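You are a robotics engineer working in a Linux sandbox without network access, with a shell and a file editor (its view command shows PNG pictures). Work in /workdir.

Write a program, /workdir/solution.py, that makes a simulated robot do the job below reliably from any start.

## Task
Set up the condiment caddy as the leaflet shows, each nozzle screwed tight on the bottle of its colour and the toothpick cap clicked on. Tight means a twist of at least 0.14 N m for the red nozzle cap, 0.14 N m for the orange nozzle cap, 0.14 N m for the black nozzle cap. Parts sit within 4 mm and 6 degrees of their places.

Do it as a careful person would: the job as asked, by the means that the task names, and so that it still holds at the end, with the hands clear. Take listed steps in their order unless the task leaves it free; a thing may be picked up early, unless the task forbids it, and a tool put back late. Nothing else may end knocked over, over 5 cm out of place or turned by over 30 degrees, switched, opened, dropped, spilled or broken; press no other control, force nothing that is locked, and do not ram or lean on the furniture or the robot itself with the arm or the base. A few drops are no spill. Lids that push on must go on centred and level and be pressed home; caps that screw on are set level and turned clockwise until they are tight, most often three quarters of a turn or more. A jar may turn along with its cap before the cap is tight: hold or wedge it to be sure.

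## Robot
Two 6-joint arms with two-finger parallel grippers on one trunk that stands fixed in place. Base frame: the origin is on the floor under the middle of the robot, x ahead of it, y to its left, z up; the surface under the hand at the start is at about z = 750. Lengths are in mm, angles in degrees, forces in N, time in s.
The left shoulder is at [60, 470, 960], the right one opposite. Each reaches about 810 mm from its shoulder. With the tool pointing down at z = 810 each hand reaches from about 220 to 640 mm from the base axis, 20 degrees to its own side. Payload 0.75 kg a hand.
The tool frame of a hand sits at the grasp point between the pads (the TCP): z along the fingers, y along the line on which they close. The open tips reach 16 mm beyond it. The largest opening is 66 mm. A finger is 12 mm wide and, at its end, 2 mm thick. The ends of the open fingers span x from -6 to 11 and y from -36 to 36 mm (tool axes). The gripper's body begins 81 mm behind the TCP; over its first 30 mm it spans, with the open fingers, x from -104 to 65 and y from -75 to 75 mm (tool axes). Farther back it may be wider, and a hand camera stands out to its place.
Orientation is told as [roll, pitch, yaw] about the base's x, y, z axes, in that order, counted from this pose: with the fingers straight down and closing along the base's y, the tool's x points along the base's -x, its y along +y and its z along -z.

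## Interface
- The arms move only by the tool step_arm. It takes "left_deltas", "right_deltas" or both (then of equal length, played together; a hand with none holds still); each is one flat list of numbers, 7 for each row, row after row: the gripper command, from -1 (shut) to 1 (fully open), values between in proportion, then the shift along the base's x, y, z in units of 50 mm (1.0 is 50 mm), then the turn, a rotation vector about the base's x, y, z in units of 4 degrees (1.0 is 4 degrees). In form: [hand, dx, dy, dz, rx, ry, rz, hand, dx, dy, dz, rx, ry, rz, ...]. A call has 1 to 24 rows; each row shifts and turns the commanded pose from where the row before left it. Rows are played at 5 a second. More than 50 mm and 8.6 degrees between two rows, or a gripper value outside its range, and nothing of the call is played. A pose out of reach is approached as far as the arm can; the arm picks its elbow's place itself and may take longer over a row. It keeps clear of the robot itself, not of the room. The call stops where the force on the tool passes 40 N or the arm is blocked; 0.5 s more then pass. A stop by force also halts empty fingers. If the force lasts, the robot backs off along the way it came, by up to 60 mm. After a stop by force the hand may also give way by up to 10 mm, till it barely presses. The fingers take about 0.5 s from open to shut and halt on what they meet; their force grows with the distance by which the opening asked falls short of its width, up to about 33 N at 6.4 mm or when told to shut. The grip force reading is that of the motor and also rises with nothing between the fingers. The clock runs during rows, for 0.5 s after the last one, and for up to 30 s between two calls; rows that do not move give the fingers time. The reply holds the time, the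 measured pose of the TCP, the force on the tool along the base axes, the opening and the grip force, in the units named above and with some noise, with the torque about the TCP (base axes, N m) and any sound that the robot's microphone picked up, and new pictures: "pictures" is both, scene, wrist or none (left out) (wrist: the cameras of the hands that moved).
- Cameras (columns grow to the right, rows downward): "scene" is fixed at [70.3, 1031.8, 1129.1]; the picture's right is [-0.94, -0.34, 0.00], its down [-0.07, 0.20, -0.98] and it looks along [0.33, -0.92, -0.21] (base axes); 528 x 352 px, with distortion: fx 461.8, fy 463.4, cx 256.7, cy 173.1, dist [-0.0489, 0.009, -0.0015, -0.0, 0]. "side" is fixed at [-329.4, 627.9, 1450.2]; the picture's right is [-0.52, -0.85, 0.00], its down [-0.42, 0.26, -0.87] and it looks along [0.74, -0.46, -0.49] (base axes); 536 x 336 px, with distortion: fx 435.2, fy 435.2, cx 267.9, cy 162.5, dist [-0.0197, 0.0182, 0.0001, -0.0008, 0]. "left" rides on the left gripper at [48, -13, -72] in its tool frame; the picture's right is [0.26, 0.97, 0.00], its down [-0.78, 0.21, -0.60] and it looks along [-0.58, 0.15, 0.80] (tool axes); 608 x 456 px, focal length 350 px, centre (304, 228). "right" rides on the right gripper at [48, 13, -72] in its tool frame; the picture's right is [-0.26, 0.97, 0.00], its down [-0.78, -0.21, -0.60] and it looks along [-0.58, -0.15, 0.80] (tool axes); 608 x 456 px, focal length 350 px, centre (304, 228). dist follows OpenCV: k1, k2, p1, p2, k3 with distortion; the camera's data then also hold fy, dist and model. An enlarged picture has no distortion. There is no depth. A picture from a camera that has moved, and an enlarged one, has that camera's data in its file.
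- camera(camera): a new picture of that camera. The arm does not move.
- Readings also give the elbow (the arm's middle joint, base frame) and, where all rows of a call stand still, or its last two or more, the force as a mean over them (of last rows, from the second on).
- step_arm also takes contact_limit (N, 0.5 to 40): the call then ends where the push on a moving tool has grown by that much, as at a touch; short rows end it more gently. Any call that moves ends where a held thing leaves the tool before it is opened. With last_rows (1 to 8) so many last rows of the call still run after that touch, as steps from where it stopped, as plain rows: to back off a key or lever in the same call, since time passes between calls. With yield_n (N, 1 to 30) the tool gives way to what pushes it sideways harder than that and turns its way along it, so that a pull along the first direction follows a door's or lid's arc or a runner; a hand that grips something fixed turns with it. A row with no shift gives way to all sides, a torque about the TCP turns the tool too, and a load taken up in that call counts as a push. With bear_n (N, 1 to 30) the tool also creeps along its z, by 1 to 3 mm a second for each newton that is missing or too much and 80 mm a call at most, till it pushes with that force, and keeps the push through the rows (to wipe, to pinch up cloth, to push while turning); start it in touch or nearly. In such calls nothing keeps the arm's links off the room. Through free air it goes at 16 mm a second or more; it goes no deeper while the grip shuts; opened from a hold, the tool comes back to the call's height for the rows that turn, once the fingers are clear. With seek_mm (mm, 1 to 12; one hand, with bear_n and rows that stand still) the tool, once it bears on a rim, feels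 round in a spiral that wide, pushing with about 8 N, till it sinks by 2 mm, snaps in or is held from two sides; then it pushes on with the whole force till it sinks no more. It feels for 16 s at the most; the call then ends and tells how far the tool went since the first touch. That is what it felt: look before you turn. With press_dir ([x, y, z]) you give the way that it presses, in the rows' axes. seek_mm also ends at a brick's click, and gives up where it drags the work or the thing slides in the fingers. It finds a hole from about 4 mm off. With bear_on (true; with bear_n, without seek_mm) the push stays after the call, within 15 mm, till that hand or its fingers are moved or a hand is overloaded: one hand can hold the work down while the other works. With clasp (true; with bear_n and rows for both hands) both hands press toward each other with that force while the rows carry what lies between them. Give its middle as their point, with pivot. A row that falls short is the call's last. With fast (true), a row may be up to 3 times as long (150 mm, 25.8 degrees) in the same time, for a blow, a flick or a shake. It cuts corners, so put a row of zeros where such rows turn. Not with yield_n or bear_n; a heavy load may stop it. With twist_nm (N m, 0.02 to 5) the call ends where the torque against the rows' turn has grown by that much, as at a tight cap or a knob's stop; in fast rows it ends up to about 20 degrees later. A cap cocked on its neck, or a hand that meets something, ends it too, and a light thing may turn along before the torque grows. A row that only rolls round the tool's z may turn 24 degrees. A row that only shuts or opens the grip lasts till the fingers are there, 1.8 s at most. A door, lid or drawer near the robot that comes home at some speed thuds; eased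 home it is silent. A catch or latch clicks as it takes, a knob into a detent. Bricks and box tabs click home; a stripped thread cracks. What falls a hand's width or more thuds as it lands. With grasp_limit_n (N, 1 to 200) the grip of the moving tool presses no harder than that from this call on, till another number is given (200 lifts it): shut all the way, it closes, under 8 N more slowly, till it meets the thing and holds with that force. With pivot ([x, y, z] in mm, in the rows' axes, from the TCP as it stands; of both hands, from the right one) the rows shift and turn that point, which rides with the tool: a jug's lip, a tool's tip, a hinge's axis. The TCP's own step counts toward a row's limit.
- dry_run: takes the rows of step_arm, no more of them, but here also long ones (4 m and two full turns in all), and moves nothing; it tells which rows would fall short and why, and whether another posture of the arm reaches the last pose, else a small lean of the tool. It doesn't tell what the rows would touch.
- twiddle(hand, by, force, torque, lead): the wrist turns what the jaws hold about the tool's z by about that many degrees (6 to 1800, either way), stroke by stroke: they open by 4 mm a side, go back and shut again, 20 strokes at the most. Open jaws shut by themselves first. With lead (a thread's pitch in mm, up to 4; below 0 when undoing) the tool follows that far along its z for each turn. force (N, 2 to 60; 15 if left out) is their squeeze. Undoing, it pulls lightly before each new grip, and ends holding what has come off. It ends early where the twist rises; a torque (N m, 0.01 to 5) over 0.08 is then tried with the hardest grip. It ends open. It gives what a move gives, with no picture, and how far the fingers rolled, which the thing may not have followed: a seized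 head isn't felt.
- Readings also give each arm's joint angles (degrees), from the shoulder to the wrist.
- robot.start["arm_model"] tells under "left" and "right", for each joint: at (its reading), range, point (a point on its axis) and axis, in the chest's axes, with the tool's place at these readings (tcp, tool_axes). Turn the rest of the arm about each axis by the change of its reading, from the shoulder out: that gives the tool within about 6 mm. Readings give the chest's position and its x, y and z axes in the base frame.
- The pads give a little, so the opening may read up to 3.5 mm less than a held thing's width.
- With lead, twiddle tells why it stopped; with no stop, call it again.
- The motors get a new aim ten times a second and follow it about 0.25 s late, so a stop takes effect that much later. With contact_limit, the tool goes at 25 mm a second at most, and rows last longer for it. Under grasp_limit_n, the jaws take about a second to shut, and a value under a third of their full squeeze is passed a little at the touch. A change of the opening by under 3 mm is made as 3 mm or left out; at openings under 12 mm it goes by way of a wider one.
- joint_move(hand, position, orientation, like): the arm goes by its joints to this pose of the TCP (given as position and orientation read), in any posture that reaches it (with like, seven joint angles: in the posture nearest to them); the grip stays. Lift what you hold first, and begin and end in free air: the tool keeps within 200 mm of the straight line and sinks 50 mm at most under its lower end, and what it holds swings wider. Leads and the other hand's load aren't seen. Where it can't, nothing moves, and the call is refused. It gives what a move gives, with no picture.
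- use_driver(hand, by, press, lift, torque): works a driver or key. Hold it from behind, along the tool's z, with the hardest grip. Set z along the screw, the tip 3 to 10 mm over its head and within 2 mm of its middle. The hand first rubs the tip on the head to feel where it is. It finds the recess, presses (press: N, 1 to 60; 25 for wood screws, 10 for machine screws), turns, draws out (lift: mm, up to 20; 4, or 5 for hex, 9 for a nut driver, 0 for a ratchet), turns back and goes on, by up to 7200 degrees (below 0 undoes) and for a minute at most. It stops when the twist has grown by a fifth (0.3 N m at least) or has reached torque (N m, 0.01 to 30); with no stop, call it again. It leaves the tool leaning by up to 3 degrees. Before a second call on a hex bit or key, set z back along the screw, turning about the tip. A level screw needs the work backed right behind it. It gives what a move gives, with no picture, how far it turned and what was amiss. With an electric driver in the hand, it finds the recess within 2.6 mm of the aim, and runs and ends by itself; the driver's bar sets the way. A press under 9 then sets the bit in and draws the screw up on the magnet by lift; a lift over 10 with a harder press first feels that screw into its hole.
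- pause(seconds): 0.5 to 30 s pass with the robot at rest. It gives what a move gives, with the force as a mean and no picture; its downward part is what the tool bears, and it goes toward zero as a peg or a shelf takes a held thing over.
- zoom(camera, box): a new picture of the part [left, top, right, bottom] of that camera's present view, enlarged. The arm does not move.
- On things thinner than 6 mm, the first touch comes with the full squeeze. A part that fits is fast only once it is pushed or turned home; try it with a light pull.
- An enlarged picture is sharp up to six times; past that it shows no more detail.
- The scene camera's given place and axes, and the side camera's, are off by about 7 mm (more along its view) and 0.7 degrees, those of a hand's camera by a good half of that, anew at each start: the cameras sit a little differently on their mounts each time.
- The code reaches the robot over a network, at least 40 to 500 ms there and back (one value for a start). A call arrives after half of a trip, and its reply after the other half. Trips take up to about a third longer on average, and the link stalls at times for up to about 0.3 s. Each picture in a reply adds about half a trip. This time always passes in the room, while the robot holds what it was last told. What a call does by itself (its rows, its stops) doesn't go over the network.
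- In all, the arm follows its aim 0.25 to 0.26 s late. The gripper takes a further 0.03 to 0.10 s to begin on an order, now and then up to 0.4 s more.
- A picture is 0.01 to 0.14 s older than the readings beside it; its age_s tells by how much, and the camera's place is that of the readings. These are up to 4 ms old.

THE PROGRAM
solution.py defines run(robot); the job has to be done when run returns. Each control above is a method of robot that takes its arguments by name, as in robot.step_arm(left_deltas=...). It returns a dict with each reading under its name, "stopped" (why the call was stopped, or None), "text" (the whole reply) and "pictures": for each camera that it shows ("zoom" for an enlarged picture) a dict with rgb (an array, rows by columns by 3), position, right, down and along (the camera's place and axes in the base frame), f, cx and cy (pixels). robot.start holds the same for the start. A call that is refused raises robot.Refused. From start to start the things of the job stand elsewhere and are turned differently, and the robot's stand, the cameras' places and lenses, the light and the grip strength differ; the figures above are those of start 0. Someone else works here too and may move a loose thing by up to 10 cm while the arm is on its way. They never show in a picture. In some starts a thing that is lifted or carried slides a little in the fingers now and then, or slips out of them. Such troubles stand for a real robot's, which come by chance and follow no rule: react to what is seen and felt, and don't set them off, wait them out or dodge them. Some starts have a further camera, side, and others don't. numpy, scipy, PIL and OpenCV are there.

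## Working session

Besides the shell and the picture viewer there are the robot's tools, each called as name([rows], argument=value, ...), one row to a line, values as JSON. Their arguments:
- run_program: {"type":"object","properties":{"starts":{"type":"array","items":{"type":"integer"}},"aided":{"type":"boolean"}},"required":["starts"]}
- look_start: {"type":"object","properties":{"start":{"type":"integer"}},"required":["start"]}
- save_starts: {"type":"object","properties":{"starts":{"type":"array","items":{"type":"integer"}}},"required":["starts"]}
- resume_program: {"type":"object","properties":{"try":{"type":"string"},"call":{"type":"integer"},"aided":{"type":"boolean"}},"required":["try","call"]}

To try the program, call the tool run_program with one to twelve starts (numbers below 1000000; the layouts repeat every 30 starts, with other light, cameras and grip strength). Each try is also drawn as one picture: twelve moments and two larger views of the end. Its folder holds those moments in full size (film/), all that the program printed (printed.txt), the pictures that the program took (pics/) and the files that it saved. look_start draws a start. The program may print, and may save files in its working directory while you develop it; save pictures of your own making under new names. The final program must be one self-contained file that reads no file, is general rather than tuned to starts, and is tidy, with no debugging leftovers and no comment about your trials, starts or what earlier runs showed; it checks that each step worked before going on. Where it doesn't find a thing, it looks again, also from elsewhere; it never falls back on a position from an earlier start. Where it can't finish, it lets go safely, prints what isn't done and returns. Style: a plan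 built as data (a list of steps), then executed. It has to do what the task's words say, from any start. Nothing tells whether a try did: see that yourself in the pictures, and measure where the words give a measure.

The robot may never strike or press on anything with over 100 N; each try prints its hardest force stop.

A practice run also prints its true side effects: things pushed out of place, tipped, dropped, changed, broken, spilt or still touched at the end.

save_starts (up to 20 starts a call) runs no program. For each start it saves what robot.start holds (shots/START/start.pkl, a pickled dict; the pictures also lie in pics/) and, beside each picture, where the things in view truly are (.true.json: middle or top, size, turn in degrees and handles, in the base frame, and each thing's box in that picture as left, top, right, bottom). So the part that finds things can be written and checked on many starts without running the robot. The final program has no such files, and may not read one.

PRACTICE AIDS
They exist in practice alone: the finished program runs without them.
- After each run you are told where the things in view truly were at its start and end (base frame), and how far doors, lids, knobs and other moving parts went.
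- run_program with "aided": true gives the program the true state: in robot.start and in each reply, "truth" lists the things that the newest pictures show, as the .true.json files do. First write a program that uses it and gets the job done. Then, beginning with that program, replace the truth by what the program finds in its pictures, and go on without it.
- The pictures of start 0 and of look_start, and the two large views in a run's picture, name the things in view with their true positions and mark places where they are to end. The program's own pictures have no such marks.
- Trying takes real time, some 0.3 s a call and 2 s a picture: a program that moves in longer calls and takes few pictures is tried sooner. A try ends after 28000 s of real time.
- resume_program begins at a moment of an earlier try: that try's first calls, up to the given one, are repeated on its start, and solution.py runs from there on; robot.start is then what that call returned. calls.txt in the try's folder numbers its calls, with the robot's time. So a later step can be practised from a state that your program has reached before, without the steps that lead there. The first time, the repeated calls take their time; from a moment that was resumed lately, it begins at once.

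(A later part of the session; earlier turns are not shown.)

```bash
cd /workdir && wc -l src/*.py
```

```text
    35 src/00_head.py
    79 src/10_geometry.py
   104 src/20_shapes.py
   166 src/25_parts.py
   169 src/30_arm.py
   200 src/40_edges.py
   163 src/45_find.py
   289 src/50_motion.py
   143 src/60_calibrate.py
   112 src/65_search.py
   351 src/70_plan.py
   294 src/80_skills.py
    74 src/85_fasten.py
    54 src/90_job.py
  2233 total
```

```bash
cd /workdir && cat src/00_head.py src/10_geometry.py src/20_shapes.py src/25_parts.py
```

```text
"""Sets up the condiment caddy with two arms, guided by the hand cameras.

Lengths are in mm and angles in radians; a pose is a 4 x 4 matrix in the base frame.
"""
import contextlib
import copy
import functools
import itertools
from dataclasses import dataclass, field

import cv2
import numpy as np
from scipy.optimize import least_squares
from scipy.spatial import ConvexHull
from scipy.spatial.distance import cdist
from scipy.spatial.transform import Rotation

DEG = np.pi / 180
TABLE = 750.0
UP = np.array([0.0, 0.0, 1.0])
RANDOM = np.random.default_rng(0)


class Trouble(Exception):
    """A step did not go as it should."""


class Lost(Trouble):
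    """A thing is not where it was taken to be."""

    def __init__(self, thing):
        super().__init__(f"the {thing.name} is not where it should be")
        self.thing = thing


# ---------------------------------------------------------------- geometry

def rot(vector):
    return cv2.Rodrigues(np.asarray(vector, float))[0]


def rotvec(R):
    return Rotation.from_matrix(R).as_rotvec()


def rx(a):
    c, s = np.cos(a), np.sin(a)
    return np.array([[1, 0, 0], [0, c, -s], [0, s, c]])


def ry(a):
    c, s = np.cos(a), np.sin(a)
    return np.array([[c, 0, s], [0, 1, 0], [-s, 0, c]])


def rz(a):
    c, s = np.cos(a), np.sin(a)
    return np.array([[c, -s, 0], [s, c, 0], [0, 0, 1]])


def pose(R=None, p=(0, 0, 0)):
    T = np.eye(4)
    if R is not None:
        T[:3, :3] = R
    T[:3, 3] = p
    return T


def inverse(T):
    return pose(T[:3, :3].T, -T[:3, :3].T @ T[:3, 3])


def apply(T, points):
    return np.asarray(points, float) @ T[:3, :3].T + T[:3, 3]


def shifted(T, shift):
    return pose(T[:3, :3], T[:3, 3] + shift)


def turned(T, R, about):
    return pose(R @ T[:3, :3], about + R @ (T[:3, 3] - about))


def norm(v):
    return np.linalg.norm(v, axis=-1)


def unit(v):
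    return v / np.maximum(np.linalg.norm(v, axis=-1, keepdims=True), 1e-9)


def angle(a, b):
    return np.arccos(np.clip(unit(a) @ unit(b), -1, 1))


def wrap(a, period=2 * np.pi):
    return (a + period / 2) % period - period / 2


def heading(v):
    return np.arctan2(v[1], v[0])


def swing(a, b):
    """The shortest rotation that takes direction a to direction b."""
    return rot(unit(np.cross(a, b)) * angle(a, b))


def blend(A, B, t):
    R = rot(t * rotvec(B[:3, :3] @ A[:3, :3].T)) @ A[:3, :3]
    return pose(R, A[:3, 3] + t * (B[:3, 3] - A[:3, 3]))


# ---------------------------------------------------------------- shapes

def ring(z, hx, hy=None, corner=None, x=0.0, y=0.0):
    """A level rectangle with rounded corners, or a circle if only hx is given."""
    if hy is None:
        a = np.arange(48) * 7.5 * DEG
        return np.c_[x + hx * np.cos(a), y + hx * np.sin(a), np.full(48, z)]
    points = []
    for quarter, (sx, sy) in enumerate([(1, 1), (-1, 1), (-1, -1), (1, -1)]):
        for a in (quarter + np.linspace(0, 1, 7 if corner else 1)) * np.pi / 2:
            points.append([x + sx * (hx - corner) + corner * np.cos(a),
                           y + sy * (hy - corner) + corner * np.sin(a), z])
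    return np.array(points)


def lathe(*profile):
    return np.vstack([ring(z, radius) for z, radius in profile])


def box(xs, ys, zs):
    return np.array(list(itertools.product(xs, ys, zs)), float)


def slab(outline, half):
    """An outline in x and z, made thick along y."""
    return np.array([[x, y, z] for x, z in outline for y in (-half, half)], float)


def samples(a, b, step):
    """Points along a segment, each with the piece of the segment that it stands for."""
    n = max(1, int(round(norm(b - a) / step)))
    return a + (np.arange(n)[:, None] + 0.5) / n * (b - a), np.tile((b - a) / n, (n, 1))


def bounding_block(corners):
    """Middle, half sizes and corner radius of an upright rounded box around a solid."""
    low, high = corners.min(axis=0), corners.max(axis=0)
    middle, half = (low + high) / 2, (high - low) / 2
    diagonal = abs(corners - middle)[:, :2].sum(axis=1).max()
    return np.r_[middle, half, min((half[0] + half[1] - diagonal) / (2 - np.sqrt(2)), *half[:2])]


def slices(corners):
    """A solid in three layers if it narrows much toward its top, else whole."""
    levels = np.unique(corners[:, 2])
    knee, top = (corners[corners[:, 2] == z] for z in levels[-2:])
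    if len(levels) < 3 or np.ptp(knee[:, 0]) - np.ptp(top[:, 0]) < 10:
        return [corners]
    waist = (knee[:, None] + top).reshape(-1, 3) / 2
    return [corners[corners[:, 2] < levels[-1]], np.vstack([knee, waist]), np.vstack([waist, top])]


class Shape:
    """A union of convex solids, with the lines on it that a camera may see.

    marks are closed lines on the surface, each with the normal of the face that it lies on.
    """

    def __init__(self, solids, marks=(), step=2.5):
        self.solids, self.planes, lines = solids, [], []
        for corners in solids:
            hull = ConvexHull(corners)
            normals = hull.equations[:, :3]
            self.planes.append(np.unique(hull.equations.round(3), axis=0))
            for face, neighbours in enumerate(hull.neighbors):
                for k, other in enumerate(neighbours):
                    if face < other and normals[face] @ normals[other] < 0.9999:
                        a, b = corners[np.delete(hull.simplices[face], k)]
                        lines.append((a, b, normals[face], normals[other],
                                      normals[face] @ normals[other] < 0.6))
        for loop, normal in marks:
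            for a, b in zip(loop, np.roll(loop, 1, axis=0)):
                lines.append((a, b, normal, normal, True))
        pieces = [samples(a, b, step) for a, b, *_ in lines]
        counts = [len(points) for points, _ in pieces]
        self.points = np.vstack([points for points, _ in pieces])
        self.tangents = np.vstack([tangents for _, tangents in pieces])
        self.left, self.right, self.sharp = (
            np.repeat([line[k] for line in lines], counts, axis=0) for k in (2, 3, 4))
        self.corners = corners = np.vstack(solids)
        self.low, self.high = corners.min(axis=0), corners.max(axis=0)
        self.middle = (self.low + self.high) / 2
        self.radius = norm(corners - self.middle).max()
        cells = np.unique((self.points / 9).round(), axis=0, return_index=True)[1]
        self.skin = self.points[cells]
        self.blocks = np.array([bounding_block(part) for solid in solids for part in slices(solid)])

    def hides(self, points, eye, shrink):
        """Which points are hidden from the eye; all in the shape's own frame."""
        hidden = np.zeros(len(points), bool)
        rays = eye - points
        along = np.clip(((self.middle - points) * rays).sum(1) / (rays * rays).sum(1), 0, 1)
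        near = np.flatnonzero(
            norm(points + along[:, None] * rays - self.middle) < self.radius + abs(shrink))
        for planes in self.planes if len(near) else ():
            height = points[near] @ planes[:, :3].T + planes[:, 3] + shrink
            slope = rays[near] @ planes[:, :3].T
            crossing = -height / np.where(abs(slope) < 1e-9, 1e-9, slope)
            enter = np.where(slope < 0, crossing, 0).max(axis=1)
            leave = np.where(slope >= 0, crossing, 1).min(axis=1)
            hidden[near] |= np.maximum(enter, 0) < np.minimum(leave, 1)
        return hidden


# ---------------------------------------------------------------- the things of the job

CADDY_TOP, CADDY_FLOOR = 34.0, 8.0
POCKETS = {
    "pot": (-92, 44, 28.15), "cup": (-16, 44, 23.2), "tissue box": (78, 44, 39.4, 13.4, 0),
    "red bottle": (-99, -44, 24.2, 24.2, 0), "orange bottle": (-33, -44, 24.2, 24.2, 0),
    "black bottle": (33, -44, 24.2, 24.2, 0), "jar": (99, -44, 17.2),
    "handle": (0, 0, 100, 6.65, 0)}
CADDY = Shape([box((-135, 135), (-80, 80), (0, CADDY_TOP))],
              [(ring(CADDY_TOP, *size, x=x, y=y), UP) for x, y, *size in POCKETS.values()])
POT = Shape([lathe((0, 24.5), (3, 27), (52, 27))], [(ring(52, 24.5), UP)])
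LID = Shape([lathe((0, 21), (6, 21)), lathe((6, 27.5), (9, 27.5)),
             lathe((13.5, 8), (25, 8), (26.2, 7))])
CUP = Shape([lathe((0, 19.5), (3, 22), (90, 22))], [(ring(90, 19.5), UP)])
TISSUE_BOX = Shape([np.vstack([ring(z, 38 - cut, 12 - cut, 3.2 - cut) for z, cut in
                               [(0, 3), (0.9, 0.9), (3, 0), (59.3, 0), (61.4, 0.9), (62.3, 3)]])])
BOTTLE = Shape([np.vstack([ring(0, 20.2, 20.2, 5.6), ring(3, 23, 23, 8.4), ring(90, 23, 23, 8.4),
                           ring(104, 13.3, 13.3, 5)]), lathe((104, 13), (120, 13))])
JAR = Shape([lathe((0, 14), (2, 16), (62, 16))])
JAR_CAP = Shape([lathe((0, 19), (13.5, 19), (15, 17.4))])
NOZZLE = Shape([lathe((0, 17.1), (14.6, 17.1), (20.4, 5.4)), lathe((20.4, 5.4), (44, 3))],
               [(ring(0, 15), -UP)])
HANDLE = Shape([slab([(-99, 0), (99, 0), (99, 40), (58, 68), (-58, 68), (-99, 40)], 6),
                box((42, 58), (-6, 6), (68, 90)), box((-58, -42), (-6, 6), (68, 90)),
                box((-58, 58), (-6, 6), (90, 110))], [(ring(110, 16.2, 2.7, 0), UP)])
CARD = Shape([box((-28, 28), (-2, 2), (14, 70)), box((-15, 15), (-2, 2), (0, 14))])
BUNDLE = Shape([lathe((0, 14), (200, 14))], step=5)
RACK = Shape([box((-17, 17), (-66, 18), (0, 22)), box((-55, 55), (-10, 10), (0, 8))])
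IN_RACK = pose(p=(0, -50, 0))  # the card's pose beside the handle
LEAFLET = Shape([box((-212, 212), (0, 3), (0, 301))])
LEAFLET_STAND = Shape([box((-212, 212), (40, 200), (0, 60)), box((-212, 212), (110, 200), (0, 180))],
                      step=999)
LEAFLET_LEAN = rx(-30 * DEG)
DECK = Shape([box((-300, 180), (-600, 600), (773, 843))], step=999)
WALL = Shape([box((-300, 1000), (-100, 0), (0, 1600))], step=999)
NOT_YET_SEEN = [(Shape([box((190, 900), (-620, 520), (750, 880))], step=999), np.eye(4)),
                (Shape([box((-450, 450), (0, 200), (0, 330))], step=999),
                 pose(rz(-90 * DEG) @ LEAFLET_LEAN, (570, -200, TABLE)))]


@dataclass
class Grip:
    """A point of a thing where the fingers may close on it: along its y, turned by spin.

    bite: how far the fingertips may reach past the point
    """
    z: float
    width: float
    x: float = 0.0
    bite: float = 12.0
    spin: float = 0.0
    cost: float = 0.0


@dataclass(eq=False)
class Thing:
    """A thing, its own z pointing up as it stands in the finished caddy.

    paint: for each of its colours, points at which it shows that colour
    period: the turn about z after which it looks the same (0 if it is round)
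    rests: how it may be turned when found on the table; falls: how, after a fall
    base, seat: what it goes on or into, and its pose there
    depth: how far it is lowered from first meeting its base until it is seated
    sink: how much farther it goes when it is screwed or pressed home
    slack: how exactly it must be lined up with its seat
    topple: from how far off upright it falls onto its foot (None if it cannot stand)
    """
    name: str
    shape: Shape
    paint: dict
    period: float = 0.0
    rests: tuple = (np.eye(4),)
    falls: tuple = ()
    base: "Thing" = None
    seat: np.ndarray = None
    depth: float = 0.0
    sink: float = 0.0
    grips: tuple = ()
    slack: float = 2.0
    topple: float = 0.0
    pose: np.ndarray = None
    seated: bool = False
    last_seen: np.ndarray = None
    confirmed: bool = False
    fastened: bool = False

    @property
    def middle(self):
        return apply(self.pose, self.shape.middle)

    @property
    def goal(self):
        return self.base.pose @ self.seat

    def variants(self, T):
        """The poses that look the same as this one."""
        step = self.period or 15 * DEG
        if not self.period and abs(T[2, 2]) < 0.8:
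            T = T @ pose(rz(heading(-T[2, :2])))
        return [T @ pose(rz(k * step)) for k in range(round(2 * np.pi / step))]

    def nearest(self, T, like):
        """The pose that looks the same as T and is turned least from another."""
        R = T[:3, :3].T @ like[:3, :3]
        turn = np.arctan2(R[1, 0] - R[0, 1], R[0, 0] + R[1, 1])
        return T @ pose(rz(turn - wrap(turn, self.period) if self.period else turn))


def catalogue():
    """The things of the job by name, the most striking first."""
    things = {}

    def add(name, shape, paint, grips=(), base="caddy", height=CADDY_FLOOR,
            depth=CADDY_TOP - CADDY_FLOOR, **more):
        x, y = POCKETS.get(name, (0, 0))[:2]
        things[name] = Thing(name, shape, paint, base=things[base] if grips else None,
                             seat=pose(p=(x, y, height)), depth=depth, grips=grips, **more)

    def across(z, width, x, bite=12.0):
        return [Grip(z, width, k * x, bite, cost=0.4 * abs(k)) for k in (0, -1, 1)]

    def core(half, *zs):
        return box((-half, half), (-half, half), zs)

    def laid(shape, R):
        low = (shape.corners @ R.T)[:, 2].min()
        return pose(R, np.r_[-(R @ shape.middle)[:2], -low])

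    def tumbled(shape, *turns):
        return tuple(laid(shape, turn) for turn in turns)

    on_side, on_face, on_head = ry(90 * DEG), rx(90 * DEG), ry(180 * DEG)
    in_rack = dict(period=180 * DEG, rests=(pose(p=(0, 0, 8)),), slack=1.0, topple=None)
    by_neck = [Grip(114, 26, bite=7, spin=k * 15 * DEG, cost=3) for k in range(6)]
    add("caddy", CADDY, {"beech": box((-129, -66, 0, 66, 129), (-75, -14, 75), [CADDY_TOP])},
        period=360 * DEG)
    add("leaflet", LEAFLET, {"paper": box(np.linspace(-200, 200, 7), [0], (8, 28, 110))},
        period=360 * DEG, rests=(pose(rz(-90 * DEG) @ LEAFLET_LEAN, (0, 0, 2)),))
    add("handle", HANDLE, {"brown": np.vstack([box((-90, -60, 0, 60, 90), [0], (22, 38)),
                                               box((-48, 0, 48), [0], (60, 100))])},
        across(101, 12, 45, 9), falls=tumbled(HANDLE, on_face), **in_rack)
    add("card", CARD, {"pale": box((-23, 0, 23), [0], (20, 42, 65))}, across(57, 4, 18, 8),
        "handle", 96, 14, falls=tumbled(CARD, on_face), **in_rack)
    for colour in ("red", "orange", "black"):
        add(colour + " bottle", BOTTLE, {colour: core(16, 72, 86)}, [Grip(78, 46), *by_neck],
            period=90 * DEG, falls=tumbled(BOTTLE, on_side))
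    add("tissue box", TISSUE_BOX, {"teal": box((-31, 0, 31), (-7, 7), (8, 56))}, across(47, 24, 20),
        period=180 * DEG, falls=tumbled(TISSUE_BOX, on_face, on_side))
    add("jar", JAR, {"sky": core(8, 8, 32, 56)}, [Grip(48, 32), Grip(15, 32, cost=3)],
        falls=tumbled(JAR, on_side))
    add("pot", POT, {"relish": core(5, 38), "pale": core(16, 14, 50)}, [Grip(42, 54)],
        falls=tumbled(POT, on_side))
    add("lid", LID, {"pale": ring(8, 21)[::6], "green": core(2, 20)}, [Grip(20, 16)], "pot", 46, 6)
    add("cup", CUP, {"grey": core(10, 90), "line": ring(90, 20.7)[::4]}, [Grip(73, 44)], falls=tumbled(CUP, on_side))
    add("jar cap", JAR_CAP, {"blue": core(9, 8)}, [Grip(9.5, 38)], "jar", 56, 6, sink=6, slack=1.2,
        falls=tumbled(JAR_CAP, on_head))
    add("chopsticks", BUNDLE, {"green": core(5, 8, 50, 95, 150, 192), "pale": core(3, 122)},
        [Grip(z, 30, bite=5.5, cost=abs(z - 125) / 100) for z in (125, 150, 178, 85)],
        "cup", 3, 87, rests=tumbled(BUNDLE, on_side), slack=2.0, topple=None)
    for colour in ("red", "orange", "black"):
        add(colour + " nozzle", NOZZLE, {colour: np.vstack([core(8, 4, 12), core(1, 28)])},
            [Grip(9.5, 34, bite=8)], colour + " bottle", 114, 6, sink=6, slack=1.2, topple=31 * DEG,
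            rests=(laid(NOZZLE, ry(115.7 * DEG)), np.eye(4)))
    return things
```

```bash
cd /workdir && cat src/30_arm.py src/50_motion.py
```

```text
# ---------------------------------------------------------------- the arms

UPPER_ARM, FOREARM, HAND = np.array([59.55, 0.0, 300.0]), 300.0, 199.8
LONGEST = 594.0
TOOL_DOWN = np.diag([-1.0, 1.0, -1.0])
WRIST_TO_TOOL = np.array([[0, 0, 1.0], [0, 1, 0], [-1, 0, 0]])
JOINT_LOW = np.array([-110, -70, 25, -150, 16, -168]) * DEG
JOINT_HIGH = np.array([110, 68.5, 150, 150, 120, 168]) * DEG
JOINT_RESERVE = np.array([5, 1.2, 3, 10, 2.5, 4]) * DEG
JOINT_ENDS = np.array([[-174, -103, 14, -174, -104, -174.5], [174, 70.5, 177, 174, 125.5, 174.5]]) * DEG
STIFFNESS = np.array([300, 300, 300, 70, 70, 70]) * 1e3  # N mm per radian
FRICTION = np.array([0.12, 0.9, 0.45, 0.2, 0.2, 0.2]) * DEG
WIDEST = 66.0
PAD, TIP = 2.75, 16.0  # x of the pads' middle and z of their tips, in the tool's axes

FINGER_SECTIONS = np.array([  # z, x from, x to, y from, y to: in the tool's axes, when shut
    [16, -2, 7.5, 0, 2], [-33, -23, 18.5, 3.9, 27], [-48, -29, 28, 5, 28], [-70, -22, 20, 5.5, 28]])
FINGERS = [Shape([np.vstack([box(s[1:3], side * s[3:5], s[:1]) for s in FINGER_SECTIONS])], step=99)
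           for side in (1, -1)]
PALM = Shape([box((-24, 22), (-79, 79), (-105, -61)), box((-116, 64), (-31, 31), (-144, -92)),
              box((-40, 40), (-40, 40), (-240, -100))], step=999)


def finger_points():
    points = []
    for z in (16, 11, 5, -2, -10, -19, -28, -38, -48, -59):
        x0, x1, y0, y1 = (np.interp(-z, -FINGER_SECTIONS[:, 0], s) for s in FINGER_SECTIONS.T[1:])
        xs = np.linspace(min(x0, -3.3), max(x1, 8.8), 3 if z > -15 else 5)
        points.append(box(xs, (y0, y1), [z]))
    return np.vstack(points)


FINGER_POINTS = finger_points()
HAND_BALLS = np.vstack([np.c_[centres, np.full(len(centres), radius)] for centres, radius in [
    (box((-11, 9), np.linspace(-66, 66, 8), (-74, -92)), 13),
    (box((48,), (-13, 13), (-80,)), 15), (box((28, 48), (-10, 10), (-100,)), 16),
    (box((-102, -86, -70), (-17, 0, 17), (-106, -130)), 14), (box((-48,), (-12, 12), (-135,)), 18),
    (box((0,), (0,), (-130, -165, -200)), 44)]])
FINGERS_END = 2 * len(FINGER_POINTS)
LINK_SHARES = np.array([[1 - t, t] for t in np.arange(1, 7) / 6] + [[0, t] for t in (0.8, 0.6, 0.4)])


def hand_balls(T, opening):
    finger = FINGER_POINTS + [0, opening / 2, 0]
    return (apply(T, np.vstack([finger, finger * [1, -1, 1], HAND_BALLS[:, :3]])),
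            np.r_[np.zeros(FINGERS_END), HAND_BALLS[:, 3]])


def chain(q):
    """Elbow, wrist and tool pose, from the shoulder, for six joint angles."""
    upper = rz(q[0]) @ ry(q[1])
    fore = upper @ ry(q[2] - np.pi / 2)
    hand = fore @ rx(q[3]) @ ry(q[4]) @ rx(q[5])
    elbow = upper @ UPPER_ARM
    wrist = elbow + FOREARM * fore[:, 0]
    return elbow, wrist, pose(hand @ WRIST_TO_TOOL, wrist + HAND * hand[:, 0])


def unchain(T):
    """The joint angles that put the tool at a pose from the shoulder, or as near as they can."""
    wrist = T[:3, 3] - HAND * T[:3, 2]
    a, b, span = norm(UPPER_ARM), FOREARM, norm(wrist)
    rise = np.arcsin(wrist[2] / span)
    upper = rise + np.arccos(np.clip((a * a + span * span - b * b) / (2 * a * span), -1, 1))
    fore = rise - np.arccos(np.clip((b * b + span * span - a * a) / (2 * b * span), -1, 1))
    shoulder = np.arctan2(UPPER_ARM[2], UPPER_ARM[0]) - upper
    M = (rz(heading(wrist)) @ ry(-fore)).T @ T[:3, :3] @ WRIST_TO_TOOL.T
    return np.array([heading(wrist), shoulder, np.pi / 2 - fore - shoulder,
                     np.arctan2(M[1, 0], -M[2, 0]), np.arccos(np.clip(M[0, 0], -1, 1)),
                     np.arctan2(M[0, 1], M[0, 2])])


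def camera_pose(picture):
    axes = np.array([picture["right"], picture["down"], picture["along"]]).T
    return pose(Rotation.from_matrix(axes).as_matrix(), picture["position"])


class Arm:
    """One arm: its readings, and how its true pose differs from them.

    Joint angles are always as read; tool and camera poses are the true ones.
    """

    def __init__(self, name, start):
        self.name = name
        self.shoulder = np.add(start["chest position"], start["arm_model"][name]["point"][1])
        self.side = np.sign(self.shoulder[1])
        self.read(start)
        self.picture = start["pictures"][name]
        self.given_mount = inverse(self.reading) @ camera_pose(self.picture)
        self.set_errors(np.zeros(18))
        self.bias = np.zeros(6)
        self.restart()
        self.gain = np.ones(3, np.float32)
        self.grip, self.straining = WIDEST, False
        self.load = self.hold = self.grasp = None

    def read(self, reply):
        roll, pitch, yaw = np.array(reply[self.name + "_orientation"]) * DEG
        self.reading = pose(rz(yaw) @ ry(pitch) @ rx(roll) @ TOOL_DOWN,
                            reply[self.name + "_position"])
        self.q = unchain(shifted(self.reading, -self.shoulder))
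        self.opening = reply[self.name + "_opening"]

    def restart(self):
        """Takes the present pose as the commanded one, as the robot does after a stop."""
        self.command, self.aim = self.reading, self.q
        self.sense, self.push = np.zeros(6), np.zeros(6)

    def command_for(self, q):
        """Takes a new aim; returns a command that leads each joint by what its friction holds back."""
        self.sense = np.clip(self.sense + (q - self.aim) / (0.1 * DEG), -1, 1)
        self.aim = q
        q = np.clip(q + self.bias + self.push + self.sense * FRICTION, *JOINT_ENDS)
        return shifted(chain(q)[2], self.shoulder)

    def bear(self, point, newtons):
        """Sets the soft joints' commands so that a point on the tool presses straight down."""
        heights = [apply(self.tool(self.aim + step), point)[2] for step in 1e-4 * np.eye(7, 6)]
        self.push = newtons * (heights[6] - heights[:6]) / 1e-4 / STIFFNESS

    def set_errors(self, errors):
        """Offsets of the joints, of the camera's mount and of the arm's foot."""
        self.errors = errors
        self.mount = self.given_mount @ pose(rot(errors[9:12]), errors[6:9])
        self.foot = pose(rot(errors[15:18]), self.shoulder + errors[12:15])
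        self.from_foot = inverse(self.foot)

    def tool(self, q=None):
        return self.foot @ chain((self.q if q is None else q) + self.errors[:6])[2]

    def joints(self, T, utmost=False):
        """Joint angles for a tool pose, or None if it is out of comfortable or utmost reach."""
        local, utmost = self.from_foot @ T, utmost or self.straining
        if norm(local[:3, 3] - HAND * local[:3, 2]) > LONGEST + 6 * utmost:
            return None
        q = unchain(local) - self.errors[:6]
        room = np.minimum(q - JOINT_LOW, JOINT_HIGH - q - np.maximum(self.errors[:6], 0))
        return q if (room + JOINT_RESERVE * utmost > 0).all() else None

    def joints_at(self, picture):
        tool = camera_pose(picture) @ inverse(self.given_mount)
        return unchain(shifted(tool, -self.shoulder))

    def frame(self, points):
        """The part of the hand's picture that shows some points."""
        view = View(self.picture, self.tool() @ self.mount)
        pixels = view.project(points)[0]
        low, high = pixels.min(axis=0), pixels.max(axis=0)
        half = view.size / 2 * np.clip(((high - low + 40) / view.size).max(), 0.33, 1)
        middle = np.clip((low + high) / 2, half, view.size - half)
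        return [int(x) for x in np.r_[middle - half, middle + half]]

    def balls(self, q, opening):
        """Centres and radii of balls that cover the arm, the fingers' first."""
        elbow, wrist, T = chain(q + self.errors[:6])
        centres, radii = hand_balls(T, opening)
        links = LINK_SHARES @ np.array([wrist, elbow])
        return apply(self.foot, np.vstack([centres, links])), np.r_[radii, np.full(len(links), 45)]

    def holds(self, width):
        """Whether the fingers stand as they do on a thing of this width."""
        return max(width - 5.5, 0.25) < self.opening < width + 4

    def fingers(self, T, opening):
        return [(shape, T @ pose(p=(0, side * opening / 2, 0)))
                for shape, side in zip(FINGERS, (1, -1))]


# ---------------------------------------------------------------- moving without collisions

class Obstacles:
    """Rounded boxes and balls to keep clear of, and the table."""

    def __init__(self, placed, balls=None, leeway=0.0):
        blocks = np.vstack([shape.blocks for shape, _ in placed])
        frames = np.array([T for shape, T in placed for _ in shape.blocks])
        self.axes = frames[:, :3, :3]
        self.middles = frames[:, :3, 3] + np.einsum("bij,bj->bi", self.axes, blocks[:, :3])
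        self.sizes = norm(blocks[:, 3:6])
        self.corners = blocks[:, 6:]
        self.halves = blocks[:, 3:6] - self.corners * [1, 1, 0]
        self.balls, self.leeway = balls, leeway

    def gaps(self, centres, radii=0.0, floor=True):
        """The free space around each ball."""
        gaps = centres[:, 2] - TABLE if floor else np.full(len(centres), 99.0)
        low, high = centres.min(axis=0), centres.max(axis=0)
        near = norm(self.middles - np.clip(self.middles, low, high)) < self.sizes + 80
        if near.any():
            local = (centres - self.middles[near, None]) @ self.axes[near]
            out = abs(local) - self.halves[near, None]
            x, y, z = out[..., 0], out[..., 1], out[..., 2]
            flat = (np.hypot(np.maximum(x, 0), np.maximum(y, 0)) + np.minimum(np.maximum(x, y), 0)
                    - self.corners[near])
            solid = np.hypot(np.maximum(flat, 0), np.maximum(z, 0)) + np.minimum(np.maximum(flat, z), 0)
            gaps = np.minimum(gaps, solid.min(axis=0))
        if self.balls is not None:
            others, sizes = self.balls
            near = norm(others - np.clip(others, low, high)) < sizes + 80
            if near.any():
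                apart = norm(centres - others[near, None]) - sizes[near, None]
                gaps = np.minimum(gaps, apart.min(axis=0))
        return gaps - radii + self.leeway


def between(arm, a, b, hold=None):
    """Joint angles along a move; a held thing tips no more than it has to."""
    if hold is None:
        span = norm(arm.tool(b)[:3, 3] - arm.tool(a)[:3, 3])
        return list(np.linspace(a, b, 2 + int(max(span / 18, abs(b - a).max() / (3.5 * DEG))))[1:])
    path, loose = [a], between(arm, a, b)
    first, last = ((arm.tool(q) @ hold)[:3, 2] for q in (a, b))
    for k, q in enumerate(loose, 1):
        T = arm.tool(q)
        wanted = unit(first + (last - first) * k / len(loose))
        q = arm.joints(turned(T, swing((T @ hold)[:3, 2], wanted), T[:3, 3] - HAND * T[:3, 2]), True)
        if q is None or abs(q - path[-1]).max() > 14 * DEG:
            return None
        path.append(q)
    return path[1:]


def straight(arm, A, B, step=8.0):
    """Joint angles along a straight move of the tool, or None."""
    turn = norm(rotvec(B[:3, :3] @ A[:3, :3].T))
    count = 1 + int(max(norm(B[:3, 3] - A[:3, 3]) / step, turn / (4 * DEG)))
    path = [arm.joints(blend(A, B, t), True) for t in np.linspace(0, 1, count + 1)]
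    if any(q is None for q in path) or abs(np.diff(path, axis=0)).max() > 20 * DEG:
        return None
    return path[1:]


class Rig:
    """The robot and what is known of the things around it."""

    def __init__(self, robot):
        self.robot = robot
        self.arms = [Arm(name, robot.start) for name in ("left", "right")]
        self.things = catalogue()
        self.room = {DECK: np.eye(4), WALL: pose(p=(0, -600, 0))}
        self.unknown = NOT_YET_SEEN
        self.table = None
        self.leeway = 0.0
        self.stops = 0
        self.reply = robot.start

    def other(self, arm):
        return self.arms[1 - self.arms.index(arm)]

    def placed(self, but=()):
        adrift = [rider for thing in self.things.values() if thing.pose is None
                  for rider in self.riders(thing)]
        return [(thing.shape, thing.pose) for thing in self.things.values()
                if thing not in adrift and thing not in but]

    def holder(self, thing):
        return next((arm for arm in self.arms if arm.load is thing), None)

    def riders(self, thing):
        """A thing and all that is seated on it."""
        return [thing] + [rider for other in self.things.values()
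                          if other.base is thing and other.seated for rider in self.riders(other)]

    def move(self, thing, T):
        """Notes a new pose of a thing, and so of all that is seated on it."""
        for rider in self.riders(thing)[1:]:
            rider.pose = T @ inverse(thing.last_seen if thing.pose is None else thing.pose) @ rider.pose
        thing.pose = T

    def forget(self, thing):
        if thing.pose is not None:
            thing.last_seen, thing.pose, thing.seated = thing.pose, None, False

    def inside_table(self, points):
        """How far points lie inside the table's edges."""
        return np.minimum(points[:, :2] - self.table[0], self.table[1] - points[:, :2]).min(axis=1)

    def obstacles(self, arm=None, but=()):
        """Everything in an arm's way; the other arm counts if the arm is given."""
        balls = None
        if arm is not None:
            other = self.other(arm)
            centres, radii = other.balls(other.q, other.opening)
            keep = (radii > 0) | (np.arange(len(radii)) % 7 == 0)
            balls = centres[keep], radii[keep] + 30
            but = (*but, arm.load)
        return Obstacles([*self.room.items(), *self.unknown, *self.placed(but)], balls, self.leeway)

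    def call(self, control, **arguments):
        self.reply = getattr(self.robot, control)(**arguments)
        for arm in self.arms:
            arm.read(self.reply)
            if arm.load is not None:
                arm.load.pose = arm.tool() @ arm.hold
        return self.reply

    def send(self, arm, commands, **options):
        """Plays one row for each commanded pose; returns why it was stopped, if it was."""
        for k in range(0, len(commands), 24):
            rows = []
            for T in commands[k:k + 24]:
                rows += [2 * arm.grip / WIDEST - 1, *(T[:3, 3] - arm.command[:3, 3]) / 50,
                         *rotvec(T[:3, :3] @ arm.command[:3, :3].T) / (4 * DEG)]
                arm.command = T
            reply = self.call("step_arm", **{arm.name + "_deltas": list(map(float, rows))}, **options)
            stopped = reply["stopped"] or ("measured one" in reply["text"] and "it fell short")
            if stopped:
                arm.restart()
            if arm.load is not None and not arm.holds(arm.grasp.width):
                raise Lost(arm.load)
            if stopped:
                self.stops += "left the tool" not in stopped and "fell short" not in stopped
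                return stopped
        return None

    def play(self, arm, path, speed=200.0, rest=0, bias=None, **options):
        """Moves through joint angles at an even pace, to a place with the same bias or another."""
        poses, drift = [arm.command], 0 if bias is None else (bias - arm.bias) / len(path)
        for q in path:
            arm.bias = arm.bias + drift
            poses.append(arm.command_for(q))
        lengths = [max(norm(B[:3, 3] - A[:3, 3]) / (speed / 5),
                       norm(rotvec(B[:3, :3] @ A[:3, :3].T)) / (8 * DEG * min(1, speed / 100)), 1e-6)
                   for A, B in zip(poses, poses[1:])]
        marks = np.r_[0, np.cumsum(lengths)]
        ticks = np.linspace(0, marks[-1], 2 + int(marks[-1]))[1:]
        places = np.interp(ticks, marks, np.arange(len(poses)))
        commands = [blend(poses[k], poses[k + 1], t - k)
                    for t in places for k in [min(int(t), len(poses) - 2)]]
        return self.send(arm, commands + commands[-1:] * rest, **options)

    def open(self, arm, width, **options):
        arm.grip = float(np.clip(width, 0, WIDEST))
        self.send(arm, [arm.command], **options)

    def gap(self, arm, q, obstacles, opening=None, load=None, hold=None):
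        """The least free space around an arm and what it holds."""
        centres, radii = arm.balls(q, arm.opening if opening is None else opening)
        if load is not None:
            skin = apply(arm.tool(q) @ hold, load.shape.skin)
            centres, radii = np.vstack([centres, skin]), np.r_[radii, np.zeros(len(skin))]
        return obstacles.gaps(centres, radii).min()

    def route(self, arm, goal):
        """A clear way to joint angles: direct, or by postures that are tried at random."""
        obstacles, start = self.obstacles(arm), arm.aim
        hold = arm.hold if arm.load is not None else None

        def gap(q):
            return self.gap(arm, q, obstacles, max(arm.opening, arm.grip), arm.load, hold)

        ends = [(arm.tool(q)[:3, 3], gap(q)) for q in (start, goal)]

        def leg(a, b, margin):
            path = between(arm, a, b, hold)
            for k in RANDOM.permutation(len(path or [])):
                here = arm.tool(path[k])[:3, 3]
                needed = min([margin] + [room - 2 + 0.15 * norm(here - end) for end, room in ends])
                if gap(path[k]) < needed:
                    return None
            return path

        def wander(q, reach, stray):
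            T = arm.tool(q)
            inward = unit((arm.shoulder - T[:3, 3]) * (1 - UP))
            shift = RANDOM.uniform(0.2, 1) * UP + RANDOM.uniform() ** 2 * inward + RANDOM.normal(0, stray, 3)
            turn = RANDOM.normal(0, stray, 3) * (UP + 0.4 * (1 - UP) * (hold is None))
            return arm.joints(shifted(turned(T, rot(turn), T[:3, 3]), reach * shift))

        direct = leg(start, goal, 22)
        if direct:
            return direct
        trees = [[start]], [[goal]]
        for attempt in range(900):
            margin, mine, theirs = max(22 - attempt / 25, 7), trees[attempt % 2], trees[1 - attempt % 2]
            way = mine[RANDOM.integers(len(mine)) if attempt % 4 > 1 and attempt > 30 else 0]
            via = wander(way[-1], RANDOM.uniform(30, min(60 + 5 * attempt, 280)), min(0.15 + attempt / 150, 0.6))
            step = via is not None and leg(way[-1], via, margin)
            if step:
                mine.append(way + step)
                for other in sorted(theirs, key=lambda other: norm(other[-1] - via))[:3]:
                    across = leg(via, other[-1], margin)
                    if across:
                        path = mine[-1] + across[:-1] + other[::-1]
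                        return path[::-1][1:] if attempt % 2 else path[1:]
        return None

    def travel(self, arm, goal):
        path = self.route(arm, goal)
        if path is None:
            raise Trouble(f"the {arm.name} arm finds no clear way")
        stopped = self.play(arm, path, 160 if arm.load else 230)
        if stopped:
            raise Trouble(f"the {arm.name} arm was stopped: {stopped}")

    def glide(self, arm, T, speed=80.0, rest=0, **options):
        """A straight move from where the tool was last sent."""
        path = straight(arm, arm.tool(arm.aim), T)
        if path is None:
            raise Trouble(f"the {arm.name} arm cannot reach")
        return self.play(arm, path, speed, rest, **options)

    def learn(self, arm, gain=1.0):
        """Corrects later commands by how far the joints have come to rest from their aim."""
        arm.bias = arm.bias + gain * np.clip(arm.aim - arm.q, -4 * DEG, 4 * DEG)

    def relax(self, arm):
        """Takes back whatever push the arm exerts."""
        arm.aim, arm.sense, arm.push = arm.q, np.zeros(6), np.zeros(6)
        self.play(arm, [arm.q], 60)

    def settle(self, arm, T, back, tolerance, point=(0, 0, 0), tries=3):
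        """Brings a point that rides on the tool to its place; returns how far it is off.

        After a miss it backs off and comes in again, so that friction acts the same way.
        """
        stopped = self.glide(arm, T, 35, 1)
        q, far = arm.aim, arm.joints(shifted(T, back), True)
        for attempt in range(tries + 1):
            if stopped:
                raise Trouble(f"the {arm.name} arm was stopped: {stopped}")
            miss = apply(arm.tool(), point) - apply(T, point)
            if attempt == tries or far is None or norm(
                    miss - 0.55 * unit(back) * (miss @ unit(back))) < tolerance:
                return miss
            self.learn(arm, 0.9 - 0.2 * attempt)
            side = np.where(far - q > -0.05 * DEG, 1, -1)
            self.play(arm, [q + side * np.maximum(abs(far - q), 0.4 * DEG)], 120)
            stopped = self.play(arm, [q], 35, 1)

    @contextlib.contextmanager
    def lenient(self, leeway):
        """Lets plans come nearer to things and to the arms' limits."""
        self.leeway = leeway
        for arm in self.arms:
            arm.straining = True
        try:
            yield
        finally:
            self.leeway = 0.0
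            for arm in self.arms:
                arm.straining = False

    def snap(self, arm, points=None):
        """A new view through a hand's camera, enlarged to show these points if any are given."""
        if points is None:
            picture = self.robot.camera(camera=arm.name)["pictures"][arm.name]
        else:
            picture = self.robot.zoom(camera=arm.name, box=arm.frame(points))["pictures"]["zoom"]
        tool = arm.tool(arm.joints_at(picture))
        other = self.other(arm)
        view = View(picture, tool @ arm.mount, arm.fingers(tool, arm.opening), arm.gain)
        if view.project(other.tool()[:3, 3])[1] > 60 and norm(other.tool()[:3, 3] - tool[:3, 3]) < 450:
            view.screens += [*other.fingers(other.tool(), other.opening), (PALM, other.tool())]
        return view
```

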